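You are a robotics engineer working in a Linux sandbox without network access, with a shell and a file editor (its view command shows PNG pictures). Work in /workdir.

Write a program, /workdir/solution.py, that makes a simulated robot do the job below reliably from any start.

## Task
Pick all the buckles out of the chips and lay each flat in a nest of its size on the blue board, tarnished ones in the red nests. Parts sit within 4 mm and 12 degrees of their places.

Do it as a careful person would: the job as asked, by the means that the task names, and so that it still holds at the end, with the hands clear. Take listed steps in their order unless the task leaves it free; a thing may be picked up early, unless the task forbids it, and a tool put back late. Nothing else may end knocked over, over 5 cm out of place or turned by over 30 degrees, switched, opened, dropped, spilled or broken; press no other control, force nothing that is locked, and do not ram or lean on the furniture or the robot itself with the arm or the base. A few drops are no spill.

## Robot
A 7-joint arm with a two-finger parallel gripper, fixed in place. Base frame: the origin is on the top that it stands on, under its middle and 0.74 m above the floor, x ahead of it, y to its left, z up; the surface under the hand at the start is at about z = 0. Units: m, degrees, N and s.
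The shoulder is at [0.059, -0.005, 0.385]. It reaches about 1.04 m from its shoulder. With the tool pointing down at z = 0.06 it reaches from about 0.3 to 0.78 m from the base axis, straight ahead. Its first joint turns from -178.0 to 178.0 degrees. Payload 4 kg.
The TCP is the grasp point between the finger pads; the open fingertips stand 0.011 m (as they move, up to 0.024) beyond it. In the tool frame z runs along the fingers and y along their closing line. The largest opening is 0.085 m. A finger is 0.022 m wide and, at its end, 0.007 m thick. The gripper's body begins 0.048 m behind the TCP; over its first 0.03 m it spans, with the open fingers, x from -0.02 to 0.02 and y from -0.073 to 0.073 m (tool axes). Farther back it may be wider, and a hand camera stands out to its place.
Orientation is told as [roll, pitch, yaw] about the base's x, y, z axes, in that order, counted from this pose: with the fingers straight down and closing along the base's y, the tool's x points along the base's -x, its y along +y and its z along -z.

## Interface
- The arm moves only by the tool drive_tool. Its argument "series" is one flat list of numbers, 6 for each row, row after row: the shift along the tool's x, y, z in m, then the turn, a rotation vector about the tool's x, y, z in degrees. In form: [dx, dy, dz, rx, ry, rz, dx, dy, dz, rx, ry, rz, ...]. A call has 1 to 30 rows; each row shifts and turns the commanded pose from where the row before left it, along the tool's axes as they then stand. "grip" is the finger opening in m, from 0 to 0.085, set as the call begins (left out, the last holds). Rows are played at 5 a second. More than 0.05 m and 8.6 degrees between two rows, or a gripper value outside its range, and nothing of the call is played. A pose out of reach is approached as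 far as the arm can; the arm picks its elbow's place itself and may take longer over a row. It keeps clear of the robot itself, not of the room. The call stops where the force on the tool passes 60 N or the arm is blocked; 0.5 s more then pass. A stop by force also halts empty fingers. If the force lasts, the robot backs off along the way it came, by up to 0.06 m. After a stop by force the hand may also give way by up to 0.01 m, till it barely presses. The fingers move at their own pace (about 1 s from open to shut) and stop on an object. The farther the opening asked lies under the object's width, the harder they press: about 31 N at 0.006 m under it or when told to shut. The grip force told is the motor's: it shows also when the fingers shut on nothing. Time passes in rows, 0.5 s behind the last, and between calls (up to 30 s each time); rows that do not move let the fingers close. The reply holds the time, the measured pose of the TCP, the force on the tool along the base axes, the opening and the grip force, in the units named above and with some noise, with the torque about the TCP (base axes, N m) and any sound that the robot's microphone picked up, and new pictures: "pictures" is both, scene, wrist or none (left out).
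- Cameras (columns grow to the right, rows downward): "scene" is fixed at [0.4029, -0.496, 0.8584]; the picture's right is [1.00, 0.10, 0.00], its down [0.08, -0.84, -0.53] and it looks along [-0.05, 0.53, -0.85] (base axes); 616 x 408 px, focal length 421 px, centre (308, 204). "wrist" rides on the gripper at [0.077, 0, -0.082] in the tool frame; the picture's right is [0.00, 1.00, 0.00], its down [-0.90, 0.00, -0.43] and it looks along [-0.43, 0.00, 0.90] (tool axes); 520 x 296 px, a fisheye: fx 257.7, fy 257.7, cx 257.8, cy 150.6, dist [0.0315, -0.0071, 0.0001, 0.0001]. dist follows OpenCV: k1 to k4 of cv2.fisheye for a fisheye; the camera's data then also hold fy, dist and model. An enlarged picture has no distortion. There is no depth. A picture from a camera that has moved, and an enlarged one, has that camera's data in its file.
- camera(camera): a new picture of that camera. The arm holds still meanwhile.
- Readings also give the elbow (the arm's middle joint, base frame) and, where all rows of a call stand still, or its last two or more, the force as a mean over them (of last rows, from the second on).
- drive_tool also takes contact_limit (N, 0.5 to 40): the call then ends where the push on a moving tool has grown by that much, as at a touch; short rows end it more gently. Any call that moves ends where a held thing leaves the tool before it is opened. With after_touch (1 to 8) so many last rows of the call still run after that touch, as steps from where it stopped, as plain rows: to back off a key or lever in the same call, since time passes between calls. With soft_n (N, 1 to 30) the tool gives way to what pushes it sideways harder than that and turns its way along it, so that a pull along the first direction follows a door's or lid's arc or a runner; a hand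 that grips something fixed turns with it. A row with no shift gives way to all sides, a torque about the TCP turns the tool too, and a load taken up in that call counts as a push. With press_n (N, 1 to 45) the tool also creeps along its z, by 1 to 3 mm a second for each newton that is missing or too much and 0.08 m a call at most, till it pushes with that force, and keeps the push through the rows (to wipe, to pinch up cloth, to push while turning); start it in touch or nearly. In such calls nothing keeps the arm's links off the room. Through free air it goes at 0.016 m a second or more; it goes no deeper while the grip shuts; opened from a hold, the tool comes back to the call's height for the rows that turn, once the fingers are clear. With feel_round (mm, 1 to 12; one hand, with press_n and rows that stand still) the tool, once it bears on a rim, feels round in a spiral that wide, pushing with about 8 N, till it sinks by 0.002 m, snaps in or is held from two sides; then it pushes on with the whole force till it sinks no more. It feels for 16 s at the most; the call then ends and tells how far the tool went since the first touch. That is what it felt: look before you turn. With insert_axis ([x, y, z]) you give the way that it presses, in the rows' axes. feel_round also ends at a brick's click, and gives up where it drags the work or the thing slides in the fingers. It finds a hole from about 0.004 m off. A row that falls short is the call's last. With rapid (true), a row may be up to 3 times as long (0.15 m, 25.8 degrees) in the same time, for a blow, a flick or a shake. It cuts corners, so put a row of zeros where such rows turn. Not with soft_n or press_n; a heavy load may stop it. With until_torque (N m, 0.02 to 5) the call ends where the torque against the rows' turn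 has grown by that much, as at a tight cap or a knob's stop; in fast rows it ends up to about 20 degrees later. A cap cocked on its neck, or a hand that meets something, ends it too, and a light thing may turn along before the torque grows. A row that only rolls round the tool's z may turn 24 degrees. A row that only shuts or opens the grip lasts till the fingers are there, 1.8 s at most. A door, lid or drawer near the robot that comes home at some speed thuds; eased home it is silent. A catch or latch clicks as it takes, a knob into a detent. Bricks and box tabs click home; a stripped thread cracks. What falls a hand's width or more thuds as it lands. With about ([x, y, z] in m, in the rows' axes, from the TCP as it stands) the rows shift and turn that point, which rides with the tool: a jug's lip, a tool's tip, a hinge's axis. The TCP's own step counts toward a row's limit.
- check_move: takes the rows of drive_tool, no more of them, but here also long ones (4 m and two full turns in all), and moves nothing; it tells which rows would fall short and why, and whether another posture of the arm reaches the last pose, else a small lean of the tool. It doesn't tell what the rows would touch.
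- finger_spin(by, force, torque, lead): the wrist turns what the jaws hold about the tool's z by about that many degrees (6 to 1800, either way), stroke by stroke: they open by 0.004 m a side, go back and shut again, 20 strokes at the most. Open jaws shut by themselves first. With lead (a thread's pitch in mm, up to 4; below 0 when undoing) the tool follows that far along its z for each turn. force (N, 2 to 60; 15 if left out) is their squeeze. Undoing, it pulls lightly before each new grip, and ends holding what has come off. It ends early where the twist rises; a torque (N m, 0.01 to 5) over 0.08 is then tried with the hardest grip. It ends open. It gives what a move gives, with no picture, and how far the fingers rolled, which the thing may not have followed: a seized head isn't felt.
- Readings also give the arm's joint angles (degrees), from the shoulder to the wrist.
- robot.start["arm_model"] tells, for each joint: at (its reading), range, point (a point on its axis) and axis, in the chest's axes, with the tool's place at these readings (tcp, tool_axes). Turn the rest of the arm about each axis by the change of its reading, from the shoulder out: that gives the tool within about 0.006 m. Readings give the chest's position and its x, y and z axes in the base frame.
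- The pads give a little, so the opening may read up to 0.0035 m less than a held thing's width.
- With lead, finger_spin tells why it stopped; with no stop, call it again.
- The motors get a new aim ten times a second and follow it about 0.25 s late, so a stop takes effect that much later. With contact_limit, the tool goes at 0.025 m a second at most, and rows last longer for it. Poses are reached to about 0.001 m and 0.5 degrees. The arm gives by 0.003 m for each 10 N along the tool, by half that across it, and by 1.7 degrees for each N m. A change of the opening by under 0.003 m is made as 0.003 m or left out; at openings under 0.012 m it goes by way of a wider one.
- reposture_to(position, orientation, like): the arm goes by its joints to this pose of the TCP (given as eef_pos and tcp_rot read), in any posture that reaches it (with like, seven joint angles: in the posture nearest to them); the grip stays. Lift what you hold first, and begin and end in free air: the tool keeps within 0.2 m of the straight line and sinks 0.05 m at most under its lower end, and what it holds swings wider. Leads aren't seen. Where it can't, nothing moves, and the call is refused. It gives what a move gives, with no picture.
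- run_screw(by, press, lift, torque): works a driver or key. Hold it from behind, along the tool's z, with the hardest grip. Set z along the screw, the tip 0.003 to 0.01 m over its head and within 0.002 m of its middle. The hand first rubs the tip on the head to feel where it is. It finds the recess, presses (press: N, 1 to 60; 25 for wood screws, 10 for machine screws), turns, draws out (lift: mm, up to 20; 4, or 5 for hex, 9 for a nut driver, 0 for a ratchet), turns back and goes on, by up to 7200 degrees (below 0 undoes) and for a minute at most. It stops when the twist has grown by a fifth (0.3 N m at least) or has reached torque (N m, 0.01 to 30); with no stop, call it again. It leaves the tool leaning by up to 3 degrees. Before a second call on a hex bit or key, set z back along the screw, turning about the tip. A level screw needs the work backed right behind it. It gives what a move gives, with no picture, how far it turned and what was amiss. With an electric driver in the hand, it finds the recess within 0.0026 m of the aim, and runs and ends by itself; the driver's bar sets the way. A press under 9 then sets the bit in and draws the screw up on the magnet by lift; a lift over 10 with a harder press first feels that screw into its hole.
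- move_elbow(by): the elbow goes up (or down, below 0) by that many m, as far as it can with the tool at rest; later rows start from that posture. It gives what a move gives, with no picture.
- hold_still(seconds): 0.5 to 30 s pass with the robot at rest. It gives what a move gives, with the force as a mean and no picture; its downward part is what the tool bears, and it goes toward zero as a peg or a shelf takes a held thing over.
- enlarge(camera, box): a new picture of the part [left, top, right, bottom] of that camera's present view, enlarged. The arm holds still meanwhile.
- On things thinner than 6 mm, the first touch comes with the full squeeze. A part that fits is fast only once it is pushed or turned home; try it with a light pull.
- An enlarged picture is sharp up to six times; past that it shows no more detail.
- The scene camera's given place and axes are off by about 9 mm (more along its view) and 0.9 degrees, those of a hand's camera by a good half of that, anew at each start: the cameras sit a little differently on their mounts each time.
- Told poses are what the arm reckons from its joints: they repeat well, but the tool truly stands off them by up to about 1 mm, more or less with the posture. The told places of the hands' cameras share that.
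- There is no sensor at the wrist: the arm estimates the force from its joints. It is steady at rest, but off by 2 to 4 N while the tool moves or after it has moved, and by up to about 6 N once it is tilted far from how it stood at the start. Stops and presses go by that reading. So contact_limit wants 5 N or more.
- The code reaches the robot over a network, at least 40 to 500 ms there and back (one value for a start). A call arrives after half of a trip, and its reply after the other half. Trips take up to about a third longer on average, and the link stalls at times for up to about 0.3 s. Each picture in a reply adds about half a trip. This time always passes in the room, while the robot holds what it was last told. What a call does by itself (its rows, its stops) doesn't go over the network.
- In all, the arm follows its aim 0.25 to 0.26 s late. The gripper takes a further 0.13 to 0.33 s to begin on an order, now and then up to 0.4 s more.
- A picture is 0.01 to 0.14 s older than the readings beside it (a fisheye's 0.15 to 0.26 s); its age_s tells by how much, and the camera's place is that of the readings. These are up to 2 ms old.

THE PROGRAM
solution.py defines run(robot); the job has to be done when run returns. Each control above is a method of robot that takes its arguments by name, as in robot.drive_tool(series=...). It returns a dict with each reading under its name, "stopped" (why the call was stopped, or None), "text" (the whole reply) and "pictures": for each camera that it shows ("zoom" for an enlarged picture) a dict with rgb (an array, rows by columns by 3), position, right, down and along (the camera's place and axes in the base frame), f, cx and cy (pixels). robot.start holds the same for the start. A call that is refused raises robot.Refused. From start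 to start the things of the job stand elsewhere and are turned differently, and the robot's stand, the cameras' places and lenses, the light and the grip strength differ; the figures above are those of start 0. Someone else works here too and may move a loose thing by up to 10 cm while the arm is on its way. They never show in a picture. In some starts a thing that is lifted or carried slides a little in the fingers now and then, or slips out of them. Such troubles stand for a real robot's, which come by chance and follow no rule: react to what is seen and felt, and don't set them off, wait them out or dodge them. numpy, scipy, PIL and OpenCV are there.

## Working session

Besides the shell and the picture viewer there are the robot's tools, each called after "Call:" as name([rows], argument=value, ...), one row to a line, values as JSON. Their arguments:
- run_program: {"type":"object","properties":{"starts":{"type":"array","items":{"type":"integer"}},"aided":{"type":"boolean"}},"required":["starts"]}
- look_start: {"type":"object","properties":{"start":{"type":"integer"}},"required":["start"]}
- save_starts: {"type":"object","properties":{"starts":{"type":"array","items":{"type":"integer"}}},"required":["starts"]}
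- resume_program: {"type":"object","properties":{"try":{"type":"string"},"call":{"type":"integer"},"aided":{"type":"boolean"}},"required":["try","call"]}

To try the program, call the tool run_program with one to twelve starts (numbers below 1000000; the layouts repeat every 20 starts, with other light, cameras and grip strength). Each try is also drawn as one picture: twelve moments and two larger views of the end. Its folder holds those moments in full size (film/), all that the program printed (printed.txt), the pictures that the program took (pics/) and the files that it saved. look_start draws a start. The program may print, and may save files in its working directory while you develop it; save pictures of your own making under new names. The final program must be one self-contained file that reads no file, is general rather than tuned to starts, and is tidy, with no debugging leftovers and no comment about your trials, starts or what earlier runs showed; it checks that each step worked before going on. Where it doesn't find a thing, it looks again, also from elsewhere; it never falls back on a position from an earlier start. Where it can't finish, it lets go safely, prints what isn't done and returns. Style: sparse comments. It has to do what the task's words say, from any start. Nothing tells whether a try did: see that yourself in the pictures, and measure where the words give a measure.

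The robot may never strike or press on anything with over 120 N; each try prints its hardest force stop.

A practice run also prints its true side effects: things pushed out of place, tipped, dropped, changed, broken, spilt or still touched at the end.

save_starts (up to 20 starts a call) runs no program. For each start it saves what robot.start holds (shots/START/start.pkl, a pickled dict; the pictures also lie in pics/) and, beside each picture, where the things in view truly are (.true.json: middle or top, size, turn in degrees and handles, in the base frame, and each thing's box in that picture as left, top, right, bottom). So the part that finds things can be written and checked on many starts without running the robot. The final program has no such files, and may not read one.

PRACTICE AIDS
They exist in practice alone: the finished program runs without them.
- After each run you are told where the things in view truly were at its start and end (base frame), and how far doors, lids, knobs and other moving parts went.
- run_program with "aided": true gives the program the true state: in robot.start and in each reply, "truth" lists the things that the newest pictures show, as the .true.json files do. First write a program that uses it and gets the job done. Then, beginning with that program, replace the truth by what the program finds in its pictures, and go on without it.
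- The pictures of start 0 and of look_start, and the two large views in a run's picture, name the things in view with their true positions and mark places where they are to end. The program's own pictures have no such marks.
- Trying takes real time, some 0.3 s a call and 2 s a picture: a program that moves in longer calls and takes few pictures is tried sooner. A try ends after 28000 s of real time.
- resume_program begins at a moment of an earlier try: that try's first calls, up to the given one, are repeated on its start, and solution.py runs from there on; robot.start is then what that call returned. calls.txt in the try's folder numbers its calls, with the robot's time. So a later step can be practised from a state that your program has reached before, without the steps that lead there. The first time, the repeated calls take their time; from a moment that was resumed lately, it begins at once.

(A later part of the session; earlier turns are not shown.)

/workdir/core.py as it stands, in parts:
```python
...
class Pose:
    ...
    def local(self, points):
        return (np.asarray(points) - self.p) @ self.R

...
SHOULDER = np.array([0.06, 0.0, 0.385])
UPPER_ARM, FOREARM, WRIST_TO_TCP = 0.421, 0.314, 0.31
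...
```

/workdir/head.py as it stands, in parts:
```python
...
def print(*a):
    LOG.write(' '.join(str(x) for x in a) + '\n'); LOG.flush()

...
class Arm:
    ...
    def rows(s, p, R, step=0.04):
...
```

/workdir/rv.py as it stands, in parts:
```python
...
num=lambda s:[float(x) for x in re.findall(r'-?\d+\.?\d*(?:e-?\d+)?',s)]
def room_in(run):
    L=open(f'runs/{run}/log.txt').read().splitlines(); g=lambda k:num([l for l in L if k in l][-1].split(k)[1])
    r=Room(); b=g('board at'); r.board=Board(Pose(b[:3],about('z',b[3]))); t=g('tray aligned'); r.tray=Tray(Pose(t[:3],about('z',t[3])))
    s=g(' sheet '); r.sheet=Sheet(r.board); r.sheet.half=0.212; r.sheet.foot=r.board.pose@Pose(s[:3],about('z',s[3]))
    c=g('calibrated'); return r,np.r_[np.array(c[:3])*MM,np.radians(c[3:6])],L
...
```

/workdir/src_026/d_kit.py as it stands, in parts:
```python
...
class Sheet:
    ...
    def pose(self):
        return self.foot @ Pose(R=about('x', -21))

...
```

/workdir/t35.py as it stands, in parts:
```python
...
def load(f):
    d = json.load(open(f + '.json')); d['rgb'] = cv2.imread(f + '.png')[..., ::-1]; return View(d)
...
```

View /workdir/v/a.png

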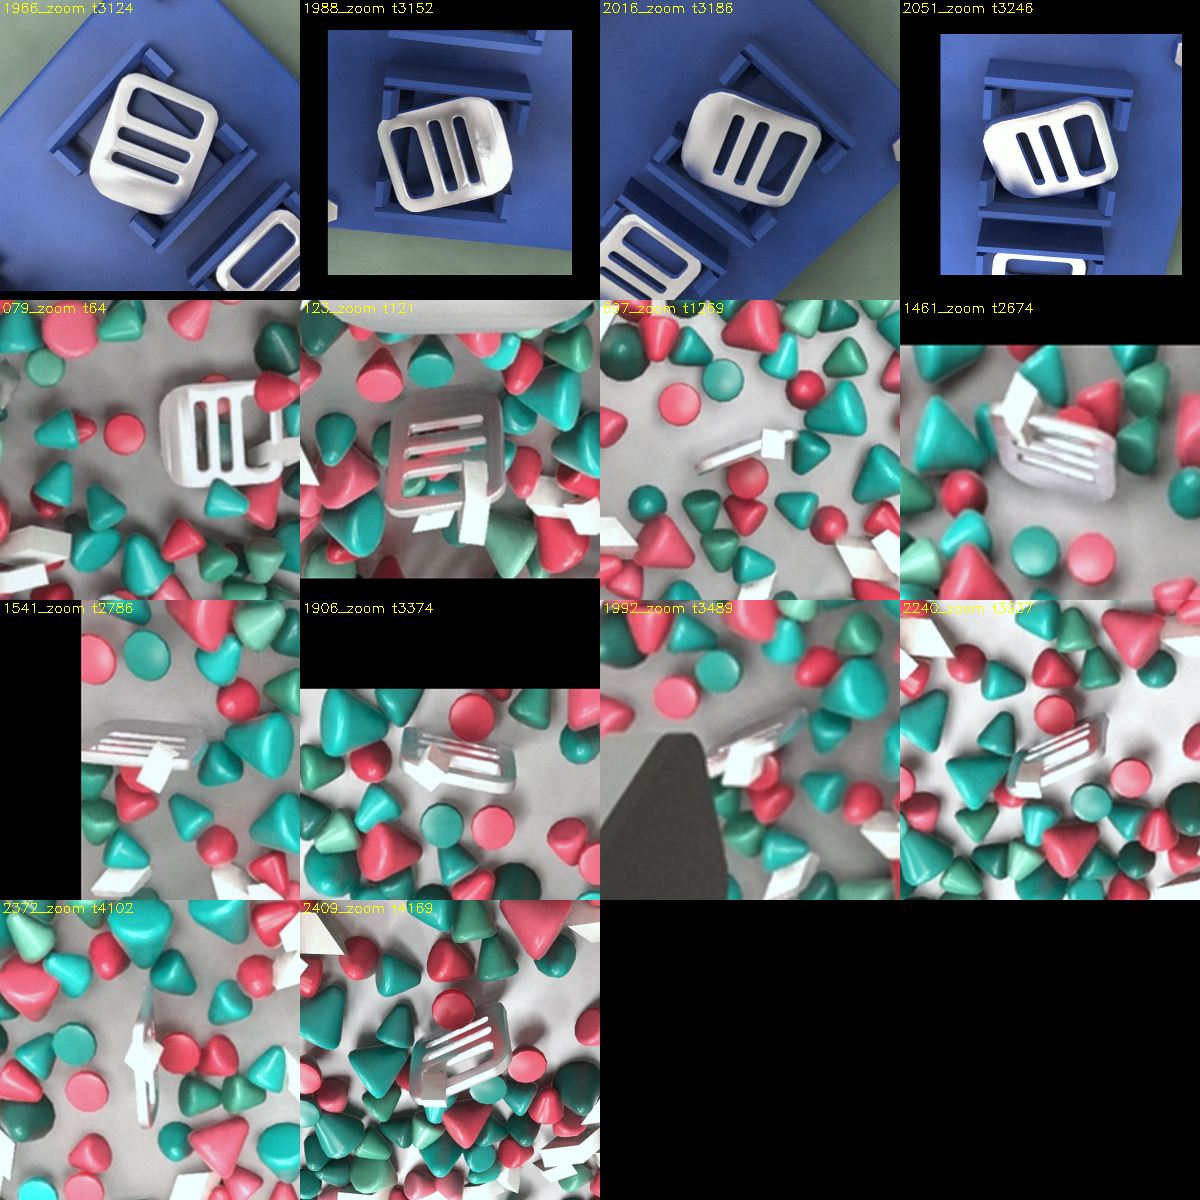

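```bash
cd /workdir; cat > t73.py <<'E'
from rv import *
import sys
am=pickle.load(open('shots/0/start.pkl','rb'))
def elbow(q):
    a,b=np.radians(q[0]),np.radians(q[1]); return SHOULDER+UPPER_ARM*np.array([np.sin(b)*np.cos(a),np.sin(b)*np.sin(a),np.cos(b)])
print(elbow(am['joint angles']),am['elbow'])
for run in sorted(glob.glob('runs/02[56]_*')):
    run=run[5:]; r,mount,L=room_in(run); rows=[]; ctx=''
    for l in L:
        if 'HANDLE' in l or 'CLEAR' in l or 'survey' in l: ctx=l.split()[1][0]
        if ' by nest' in l: ctx='n'
        if '    at [' in l:
            n=num(l.split(' at ')[1]); q=num(l.split(' q ')[1])[:7]; e=r.board.pose.local(elbow(q))
            rows.append((round(e[0]+0.35,3),int(l.split()[0]),ctx,round(n[2],2),'B'*('blocked' in l)))
    rows.sort(); g=np.array([x[0] for x in rows])
    print(run[4:],round(r.board.pose.p[0],2),[(g<t).sum() for t in (0.08,0.12,0.16,0.2)],' '.join(f'{a}{b}/{c}z{z}' for a,t,c,z,b in rows[:7]), 'low:',min([x[0] for x in rows if x[3]<0.12]))
E
python3 t73.py; sed -n 1,60p src/d_kit.py
```

```text
[ 0.32164199 -0.05704718  0.70985395] [0.3171, -0.0631, 0.7122]
start260 0.18 [6, 13, 22, 24] 0.04/Hz0.07 0.074/Hz0.05 0.077/Hz0.05 0.077/Hz0.05 0.077/Hz0.05 0.077/Hz0.05 0.08/Hz0.05 low: 0.04
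start266 0.08 [1, 1, 4, 17] 0.038B/Hz0.08 0.143/Hz0.07 0.156/Hz0.26 0.157/Hz0.06 0.163/Hz0.1 0.165/Hz0.07 0.166/Cz0.08 low: 0.038
start267 0.18 [1, 1, 3, 3] 0.064/Hz0.07 0.122/Hz0.07 0.138/Hz0.07 0.216/Hz0.07 0.226/Hz0.09 0.247/Cz0.03 0.251/Hz0.09 low: 0.064
start269 0.18 [0, 0, 3, 17] 0.133/Hz0.07 0.152/Hz0.13 0.154/Hz0.13 0.179/Hz0.04 0.183/Hz0.04 0.183/Hz0.04 0.183/Hz0.04 low: 0.133
start271 0.25 [0, 1, 2, 6] 0.092/Hz0.06 0.143/Hz0.06 0.176/Hz0.07 0.177/Hz0.06 0.177/Hz0.06 0.184/Hz0.06 0.206/Hz0.07 low: 0.092
start272 0.25 [3, 4, 5, 8] 0.03/nz0.24 0.045B/nz0.24 0.061/nz0.23 0.091/nz0.23 0.126/nz0.24 0.171/Hz0.08 0.18/Hz0.07 low: 0.171
start273 0.14 [0, 1, 1, 2] 0.109/Hz0.07 0.183/Hz0.23 0.228/Hz0.06 0.233/Hz0.06 0.238/Hz0.05 0.238/Hz0.05 0.24/Hz0.06 low: 0.109
start274 0.18 [0, 0, 1, 2] 0.157/nz0.06 0.171/Cz0.07 0.239/Hz0.07 0.244/Hz0.09 0.246/Hz0.05 0.248/Hz0.06 0.257/Hz0.05 low: 0.157
start275 0.32 [0, 0, 0, 0] 0.243/Hz0.09 0.253/Hz0.07 0.277/Hz0.09 0.282/Hz0.05 0.282/Hz0.05 0.282/Hz0.05 0.282/Hz0.1 low: 0.243
start278 0.25 [0, 0, 1, 1] 0.128/Hz0.07 0.218/Hz0.09 0.229/Hz0.07 0.23/Hz0.09 0.232/Hz0.1 0.232/Hz0.1 0.236/Hz0.06 low: 0.128
start279 0.25 [5, 6, 7, 10] 0.04/nz0.24 0.05/Hz0.06 0.058/nz0.23 0.071/nz0.23 0.077/Hz0.06 0.093/nz0.24 0.147/Hz0.09 low: 0.05
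start286 0.08 [0, 3, 3, 9] 0.111/Hz0.13 0.118/nz0.14 0.118/nz0.14 0.163/Hz0.07 0.165/Hz0.13 0.177/Hz0.06 0.183/Hz0.13 low: 0.163
start300 0.18 [2, 3, 20, 28] 0.048/sz0.21 0.078/sz0.24 0.117/Hz0.12 0.121/Hz0.12 0.133/sz0.22 0.147/Hz0.13 0.147/Hz0.13 low: 0.152
start301 0.25 [3, 3, 4, 6] 0.023/Hz0.06 0.058/nz0.23 0.069/nz0.23 0.12/Hz0.06 0.168/Hz0.1 0.193/Hz0.07 0.208/Hz0.04 low: 0.023
start302 0.14 [0, 0, 1, 42] 0.132/Hz0.06 0.164/Hz0.07 0.164/Hz0.07 0.166/Hz0.06 0.168/Hz0.06 0.171/nz0.08 0.172/nz0.19 low: 0.132
start303 0.08 [4, 8, 9, 13] 0.036B/nz0.21 0.038B/nz0.21 0.045B/nz0.21 0.054/Hz0.06 0.082/Hz0.13 0.083/Hz0.07 0.104/Hz0.06 low: 0.054
start304 0.18 [0, 0, 0, 0] 0.246/Hz0.09 0.263/Hz0.05 0.263/Hz0.05 0.263/Hz0.05 0.263/Hz0.05 0.269/Hz0.1 0.269/Hz0.1 low: 0.246
start305 0.18 [0, 0, 11, 12] 0.126/Hz0.05 0.132/Hz0.05 0.132/Hz0.05 0.132/Hz0.05 0.132/Hz0.05 0.136/Hz0.05 0.136/Hz0.05 low: 0.126
start306 0.08 [0, 0, 1, 4] 0.134/Hz0.13 0.164/Hz0.07 0.164/Hz0.13 0.195/Hz0.13 0.208/Hz0.13 0.215/Hz0.16 0.217/Hz0.05 low: 0.164
start307 0.18 [0, 0, 3, 3] 0.121/sz0.21 0.126/sz0.21 0.136/sz0.24 0.205/sz0.27 0.239/Hz0.09 0.255/Hz0.06 0.27/sz0.19 low: 0.239
start308 0.25 [4, 5, 5, 5] 0.04/nz0.24 0.059/Cz0.07 0.061/nz0.23 0.076/nz0.23 0.095/nz0.24 0.206/nz0.07 0.218/Hz0.09 low: 0.059
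start309 0.18 [0, 0, 1, 1] 0.15/Hz0.13 0.205/Hz0.16 0.208/Hz0.16 0.213/Hz0.05 0.213/Hz0.05 0.213/Hz0.05 0.213/Hz0.05 low: 0.213
start310 0.25 [4, 6, 6, 6] 0.039/nz0.24 0.044B/nz0.23 0.055/nz0.23 0.061/Hz0.06 0.09/nz0.24 0.11/nz0.23 0.201/Hz0.06 low: 0.061
start311 0.25 [0, 0, 1, 10] 0.148/Hz0.07 0.177/Hz0.05 0.177/Hz0.05 0.182/Hz0.05 0.182/Hz0.05 0.182/Hz0.05 0.185/Hz0.05 low: 0.148
# ---------------------------------------------------------------- board and tray

SIZES = {'small': np.array([28.0, 33.0, 4.0]) * MM, 'medium': np.array([35.0, 41.3, 5.0]) * MM,
         'large': np.array([45.0, 53.1, 6.0]) * MM}
BOARD_HALF = np.array([0.1495, 0.129])
BOARD_TOP, SEAT, REST, WALL_TOP = 0.0114, 0.0163, 0.018, 0.0242
OVER_WALL = WALL_TOP + 0.7 * MM
BOARD_FITTINGS = [box((-0.06, 0.06), (-0.132, -0.127), (0, 0.013))] + [
    box((s * 0.135, s * 0.15), (t * 0.114, t * 0.129), (0.01, 0.017)) for s in (-1, 1) for t in (-1, 1)]
BOARD_BULK = [box(*np.outer(BOARD_HALF, (-1, 1)), (0, BOARD_TOP)), box((-0.129, 0.129), (-0.118, 0), (0, WALL_TOP)),
              box((-0.137, 0.137), (-0.012, 0.12), (0, WALL_TOP))]
NEST_PITCH = 0.0722
NEST_ROWS = [('small', -0.09395), ('small', -0.04197), ('medium', 0.01615), ('large', 0.0865)]
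RELIEF_CELLS = 1240
BOARD_CONTRAST = 0.02
TRAY_HALF, TRAY_RIM, TRAY_FLOOR, CHIP_TOP = np.array([0.1825, 0.139]), 0.036, 0.004, 0.018


class Nest:
    def __init__(self, size, x, y, red):
        self.size, self.red = size, red
        self.place = np.array([x, y, 0.0])
        self.seat = Pose(self.place + (REST + SIZES[size][2] / 2) * UP)
        self.kind = 'tarnished' if red else size
        self.buckle, self.tries, self.grips = None, 0, None
        width, length, _ = SIZES[size] / 2
        outer, end, gap, pad = width + 4.37 * MM, length + 4.45 * MM, 0.55 * length, width - 3.25 * MM
        self.half = np.array([outer, end])
        top, stub, wall, bevel = 2.15 * MM, 3.76 * MM, 3.47 * MM, WALL_TOP - 3.3 * MM
        self.boxes = [box((-pad, pad), (-length, length), (0, SEAT))]
        lines = []
        for s in (-1, 1):
            self.boxes += [box((-outer, outer), (s * end, s * (end - top)), (0, WALL_TOP)),
                           box((-outer, outer), (s * end, s * (end - wall)), (0, bevel))]
            for y, z, half in ((end, WALL_TOP, outer), (end - top, WALL_TOP, pad), (end, BOARD_TOP, outer),
                               (end - wall, SEAT, pad)):
                lines.append(((-0.9 * half, s * y, z), (0.9 * half, s * y, z), 8))
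            lines.append(((s * pad, -gap, SEAT), (s * pad, gap, SEAT), 8))
            for t in (-1, 1):
                self.boxes += [box((t * outer, t * (outer - top)), (s * gap, s * end), (0, WALL_TOP)),
                               box((t * outer, t * (outer - stub)), (s * gap, s * end), (0, bevel))]
                for x, z in ((outer, WALL_TOP), (outer - top, WALL_TOP), (outer - stub, BOARD_TOP), (outer, BOARD_TOP)):
                    lines.append(((t * x, s * (gap + MM), z), (t * x, s * (end - 4.5 * MM), z), 4))
                lines.append(((t * (outer - 0.6 * MM), s * gap, WALL_TOP), (t * (outer - 1.4 * MM), s * gap, WALL_TOP), 2))
        self.boxes = [b + self.place for b in self.boxes]
        self.points = np.vstack([np.linspace(a, b, n) for a, b, n in lines]) + self.place
        self.tangents = np.vstack([[unit(np.subtract(b, a))] * n for a, b, n in lines])


class Board:
    """The board's x runs along its rows of nests, its y from the small nests to the large."""

    def __init__(self, pose):
        self.pose = pose
        self.nests = [Nest(size, (column - 1.5) * NEST_PITCH, y, row == 0 and column >= 2)
                      for row, (size, y) in enumerate(NEST_ROWS) for column in range(4)]
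        self.relief = np.zeros((RELIEF_CELLS, RELIEF_CELLS), np.float32)
        for corners in BOARD_BULK[:1] + [b for n in self.nests for b in n.boxes]:
            (x0, y0), (x1, y1) = self.cells(corners + [[-0.4 * MM], [0.4 * MM]])
            self.relief[x0:x1 + 1, y0:y1 + 1] = np.maximum(self.relief[x0:x1 + 1, y0:y1 + 1], corners[1, 2])
```

```bash
cd /workdir; wc -l src/*; cat src/f_arm.py
```

```text
   137 src/a_geometry.py
   144 src/b_robot.py
   181 src/c_view.py
   291 src/d_kit.py
   315 src/e_buckle.py
   302 src/f_arm.py
   293 src/g_grip.py
   752 src/h_job.py
  2415 total
# ---------------------------------------------------------------- moving and looking

class Setback(Exception):
    """A step did not work; the job can go on from a new look."""


class Arm:
    def __init__(self, robot, room):
        self.robot, self.room = robot, room
        self.reply = robot.start
        self.mount, self.gains = np.zeros(6), np.ones(3)
        self.held, self.held_width = None, 0.0
        self.way_back = []
        self.random = np.random.default_rng(0)
        self.wound = 180 + self.reply['joint angles'][6]
        self.track_winding()

    @property
    def pose(self):
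        R = Rotation.from_euler('xyz', self.reply['tcp_rot'], degrees=True).as_matrix()
        return Pose(self.reply['eef_pos'], R @ DOWN)

    @property
    def tip(self):
        return self.pose((0, 0, fingertip(self.opening)))

    @property
    def opening(self):
        return float(np.clip(self.reply['width'], 0, WIDE_OPEN))

    @property
    def lost(self):
        return self.held is not None and bool(self.opening < self.held_width - 3.5 * MM or self.reply['grip_force'] < 1)

    def track_winding(self, path=()):
        for pose in [*path, self.pose]:
            self.wound += wrap(winding(pose) - self.wound)

    def follow(self, path, rest=0, grip=None, **options):
        """Drives through the poses; returns why it stopped short, if it did."""
        if grip is not None:
            options['grip'] = float(np.clip(grip, 0, WIDE_OPEN))
        path = [pose for a, b in zip([self.pose, *path], path) for pose in short_steps(a, b)]
        rows = rows_along(self.pose, path) + [[0.0] * 6] * rest
        for i in range(0, len(rows), 30):
            try:
                self.reply = self.robot.drive_tool(series=sum(rows[i:i + 30], []), **options)
            except self.robot.Refused as refusal:
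                raise Setback(refusal)
            options.pop('grip', None)
            done = path[i:i + 30]
            misses = [np.linalg.norm(pose.p - self.pose.p) + 0.03 * np.linalg.norm(pose.R - self.pose.R) for pose in done]
            stopped = (self.reply['stopped'] or 'the buckle has slipped out' * self.lost
                       or 'the arm fell short' * bool(done and misses[-1] > 0.01))
            if stopped and done:
                done = done[:int(np.argmin(misses))]
            self.track_winding(done)
            note('    at', self.pose.p.round(4), self.reply['tcp_rot'], 'h', round(self.wound), 'q', np.round(self.reply['joint angles']).astype(int), 'F', self.reply['force'], 'w', self.reply['width'], self.reply['grip_force'], 'e', ((self.pose.p - [self.pose, *done][-1].p) / MM).round(1), (stopped or '')[:140], '' if stopped or not done or np.linalg.norm(self.pose.p - done[-1].p) < 0.002 else ('SHORT', [(k, str(v)[:150]) for k, v in self.reply.items() if k not in robot_keys(self)]))  # DEV
            if 'thud' in self.reply['text'] or 'sound' in self.reply['text']: note('SOUND', [x for x in self.reply['text'].splitlines() if 'thud' in x or 'sound' in x])  # DEV
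            if stopped:
                return stopped
        return None

    def move(self, goal, step=0.03, **options):
        return self.follow(between(self.pose, goal, step, 6), **options)

    def move_through(self, stops, step=0.012, **options):
        return self.follow([p for a, b in zip([self.pose, *stops], stops) for p in between(a, b, step, 6)], **options)

    def back_out(self):
        """Leaves a narrow place by the way noted for it."""
        if self.way_back:
            self.insist(self.move_through(self.way_back))
            self.way_back = []

    def settle(self, goal, step=0.01, tolerance=0.4 * MM, **options):
        for _ in range(3):
            miss = self.pose.inverse() @ goal
            if np.linalg.norm(miss.p) < tolerance and np.linalg.norm(turn_vector(miss.R)) < 0.006:
                break
            stopped = self.move(goal, step, rest=1, **options)
            if stopped:
                return stopped
        return None

    def skim(self, first, last, slack):
        """Pushes as low as the first pose toward the last, and higher each time that it is stopped short."""
        back = unit((first.p - last.p) * (1, 1, 0))
        for _ in range(3):
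            if self.settle(first, MM, 0.35 * MM, contact_limit=6):
                self.move(self.pose.shifted(0.5 * MM * UP), rest=1)
                first = self.pose
            level, height = last.at_height(first.p[2]), self.pose.p[2]
            stopped = self.move_through([level.shifted(0.004 * back), level.shifted(-MM * UP)], 0.002, rest=1, contact_limit=7)
            left, place = max((self.pose.p - last.p) @ back, 0), self.pose
            note('    stroke', round((height - last.p[2]) / MM, 1), 'to', round((place.p[2] - last.p[2]) / MM, 1), 'left', round(left / MM, 1), 'F', round(self.reply['force'] @ back, 1), 'stop' * bool(stopped))  # DEV
            self.move(place.shifted((0.003 + left * (not stopped)) * back + 1.5 * MM * UP), 0.004, rest=1)
            if left < slack:
                return
            first = Pose(place.p + 0.004 * back, last.R).at_height(max(height + 0.5 * MM, last.p[2]))

    def scrape(self, lowest, shift):
        """Goes down to the pose or presses on what is met before it, and then moves sideways."""
        if self.move(lowest, 0.0015, rest=1, contact_limit=6) or self.pose.p[2] > lowest.p[2] + 0.5 * MM:
            self.move(self.pose.shifted(-0.002 * UP), rest=1)
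        self.move(self.pose.shifted(shift), 0.004, contact_limit=15)

    def ease_up(self, height):
        """Lifts what the fingers hold, edging aside where it is caught under an upright chip; tells whether it came free."""
        self.follow([self.pose.shifted(MM * UP)], rest=2)
        unloaded = np.array(self.reply['force'])
        self.move(self.pose.at_height(height), 0.004, rest=1, contact_limit=8)
        for _ in range(36):
            if self.reply['grip_force'] < 1 or self.pose.p[2] > height - 0.002:
                break
            push = self.reply['force'] - unloaded
            aside = unit((push + self.random.normal(size=3)) * (1, 1, 0))
            caught = push[2] < -7 or np.hypot(*push[:2]) > 7
            self.follow([self.pose.shifted(0.0015 * aside if caught else 0.002 * UP)], rest=2)
            note('    ease', push.round(1), caught)  # DEV
        return self.reply['grip_force'] >= 1 and self.pose.p[2] > height - 0.002

    def grip(self, opening):
        return self.follow([], rest=2, grip=opening)

    def close_gently(self, least, step=PINCH):
        """Narrows the fingers step by step until they touch, since a hard grip shoots a chip away."""
        for opening in np.arange(least, self.opening - 3 * MM, step)[::-1]:
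            self.grip(opening)
            if self.reply['grip_force'] > 1.5:
                return

    def can_follow(self, path):
        """Asks the controller; long paths are thinned to the rows that it takes."""
        keep = np.unique(np.linspace(0, len(path) - 1, min(len(path), 30)).round().astype(int))
        try:
            reply = self.robot.check_move(series=sum(rows_along(self.pose, [path[i] for i in keep]), []))
        except self.robot.Refused:
            return False
        if reply.get('would fall short'): note('    check:', str(reply['would fall short'])[:160])  # DEV
        return not reply.get('would fall short')

    def routes(self, goal, end, opening):
        """Free ways to the goal that end with this winding: straight, or through stops that grow from both ends.

        At first they also keep the elbow well ahead, and a load away from the base, where it would be hard to pick up."""
        load = self.held.outline[::4] if self.held else np.zeros((0, 3))
        first, last = (self.pose, self.wound), (goal, end)

        def leeway(pose):
            beside = base_gap(pose.at_height(BASE_PLATE[0, 2]).p[None])[0] if self.held else 1
            return np.array([self.room.clearance(pose, opening, load), elbow_lead(pose), beside])

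        at_ends = [(pose.p, leeway(pose) - (MM, 0.01, 0.01)) for pose in (self.pose, goal)]

        def free(pose):
            eased = [least + np.array([0.1, 0.2, 0.2]) * np.linalg.norm(pose.p - place) for place, least in at_ends]
            return within_reach(pose) and (leeway(pose) > np.min([wished, *eased], axis=0)).all()

        def linked(a, b):
            poses = way_between(a, b, 0.018, 4)[:-1]
            return all(map(free, poses[2::4] + poses[::4] + poses[1::2]))

        def reaching(tree, stop):
            near = tree[:1] + sorted(tree[1:], key=lambda branch: effort(branch[-1], stop))[:2]
            return next((branch for branch in near if linked(branch[-1], stop)), None)

        heads, tails = [[first]], [[last]]
        for wished, spreads in (((0.012, 0.13, 0.08), (0.02, 0.05)), ((0.012, 0, -1), (0.03, 0.06, 0.09, 0.12))):
            if linked(first, last):
                yield way_between(first, last)
            for spread in spreads:
                for stop in filter(lambda stop: free(stop[0]), stops_between(first, last, 40, spread, self.random)):
                    head, tail = reaching(heads, stop), reaching(tails, stop)
                    if head and tail:
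                        stops = [*head, stop, *tail[::-1]]
                        yield [pose for a, b in zip(stops, stops[1:]) for pose in way_between(a, b)]
                    elif head or tail:
                        (heads if head else tails).append([*(head or tail), stop])

    def lift_elbow(self, allowed_sag):
        sag = (SHOULDER + high_elbow(self.pose))[2] - self.reply['elbow'][2]
        if sag > allowed_sag:
            with contextlib.suppress(self.robot.Refused):
                self.reply = self.robot.move_elbow(by=float(min(sag, 0.3)))
            note('    elbow', round(sag, 3), 'to', round((SHOULDER + high_elbow(self.pose))[2] - self.reply['elbow'][2], 3), np.round(self.reply['joint angles']).astype(int), self.reply['t'], self.reply['stopped'])  # DEV

    def drive(self, path, grip):
        """Follows a route in stages and lifts the elbow where it sags, so that the forearm keeps off the card and the walls."""
        sheet = self.room.sheet
        while path:
            close = [elbow_lead(pose) < 0.13 or bool(sheet and sheet.gap(wrist_of(pose)[None])[0] < 0.1) for pose in path[:12]]
            count = max(3, np.argmax(close)) if any(close) else 12
            self.insist(self.follow(path[:count], int(count >= len(path)), grip))
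            path, grip = path[count:], None
            self.lift_elbow(0.02 if any(close) else np.clip(0.4 * self.room.gap(np.array([self.reply['elbow']]))[0], 0.04, 0.18))

    def inch(self, path, grip):
        """Follows a route in short stages with the elbow lifted before each, as far as the arm can."""
        note('  INCH')  # DEV
        for i in range(0, len(path), 4):
            self.lift_elbow(0.01)
            if not self.can_follow(path[i:i + 4]):
                return False
            self.insist(self.follow(path[i:i + 4], 0, grip))
        self.lift_elbow(0.01)
        return True

    def travel(self, goal, then=(), grip=None, persist=False):
        """Goes to the goal if there is a way from which the arm can go on through the further poses."""
        onward = [pose for a, b in zip([goal, *then], then) for pose in between(a, b, 0.03, 8)]
        ends = [end for end in winding(goal) + np.array([-360, 0, 360]) if -25 < end < 400]
        refused = []
        for end in sorted(ends, key=lambda end: abs(end - self.wound) + 8 * max(0, 25 - end) + 5 * max(0, end - 365)):
            for path in itertools.islice(self.routes(goal, end, self.opening if grip is None else grip), 2):
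                if self.can_follow(path + onward):
                    self.drive(path, grip)
                    return True
                refused.append(path)
        return bool(persist and refused) and self.inch(refused[0], grip) and self.can_follow([goal, *onward])

    def reach(self, options):
        """Of pairs of a journey and its purpose, makes the first journey that has a way, if need be from the plain posture."""
        tried = []
        for journey, purpose in options:
            if self.travel(*journey, persist=len(tried) % 4 == 0):
                return purpose
            tried.append((journey, purpose))
        if tried:
            self.straighten()
        return next((purpose for journey, purpose in tried if self.travel(*journey)), None)

    @property
    def flipped(self):
        joints = self.reply['joint angles']
        return joints[1] < 0 or abs(joints[2]) > 110 or abs(joints[4]) > 90

    def straighten(self):
        """Takes the plain posture again, high over the tray."""
        joints = self.reply['joint angles']  # DEV
        place, heading = self.room.tray.pose((0, -0.03, 0.27)), lean_and_heading(self.pose.R)[1]
        if any(self.travel(Pose(place, aimed(heading + turn_by))) for turn_by in (0, 90, -90)):
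            side = float(bearing(place - SHOULDER))
            with contextlib.suppress(self.robot.Refused):
                self.reply = self.robot.reposture_to(position=place.tolist(), orientation=[0, 0, wrap(side + 180)],
                                                     like=[side, 20, 0, 110, 0, 50, 0])
                self.wound = 180
            self.track_winding()
        note('STRAIGHTEN', np.round(joints), np.round(self.reply['joint angles']), self.reply['stopped'])  # DEV

    @staticmethod
    def insist(stopped):
        if stopped:
            raise Setback(stopped)

    def view_by(self, control, name, **arguments):
        """A wrist picture, taken once the arm has come to rest."""
        self.reply = self.robot.hold_still(seconds=0.5)
        reply = control(camera='wrist', **arguments)
        self.shot = reply  # DEV
        return View(reply['pictures'][name], self.pose, self.opening, self.mount, self.gains)

    def wide_view(self):
        return self.view_by(self.robot.camera, 'wrist')

    def close_view(self, point, radius):
        """An enlarged wrist picture of a ball round the point."""
        lens = View(self.robot.start['pictures']['wrist'])
        camera = self.pose @ CAMERA
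        half = int(np.clip(lens.f * np.arctan(radius / np.linalg.norm(point - camera.p)), 44, lens.size[1] // 2))
        x, y = np.clip(lens.project(point, camera), half, lens.size - half).astype(int).tolist()
        return self.view_by(self.robot.enlarge, 'zoom', box=[x - half, y - half, x + half, y + half])

    def viewpoints(self, point, distance, heading=None, slant=0.0):
        """Tool poses that show the point above the fingers; slant is the wished angle from straight down."""
        heading = lean_and_heading(self.pose.R)[1] if heading is None else heading
        sight = CAMERA.R @ about('x', 10)[:, 2]
        options = sorted((abs(change) + 3 * abs(extra) + 200 * (scale - 1), change, extra, scale)
                         for change in range(-180, 180, 15) for extra in (0, -10, 10, 20, 30, 45, 60, -20, -30)
                         for scale in (1, 1.25, 1.6))
        for lead, (_, change, extra, scale) in itertools.product((0.13, 0.06), options):
            R = aimed(heading + change, 15.5 - slant - extra)
            tool = Pose(point - R @ (CAMERA.p + sight * distance * scale), R)
            if (within_reach(tool) and elbow_lead(tool) > lead and 10 < winding(tool)
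                    and self.room.clearance(tool, WIDE_OPEN) > 0.015
                    and not hidden(tool(CAMERA.p), point + 0.02 * np.r_[np.eye(3)[:2], -np.eye(3)[:2]], [BASE_PLATE]).any()):
                yield tool

    def face(self, point, distance, heading=None, slant=0.0):
        for tool in itertools.islice(self.viewpoints(point, distance, heading, slant), 0, 40, 4):
            try:
                if self.travel(tool, grip=WIDE_OPEN):
                    return
            except Setback:
                self.lift_elbow(0.01)
        raise Setback('no place to look from')

    def look_at(self, point, distance, radius, heading=None, slant=0.0):
        self.face(point, distance, heading, slant)
        return self.close_view(point, radius)
```

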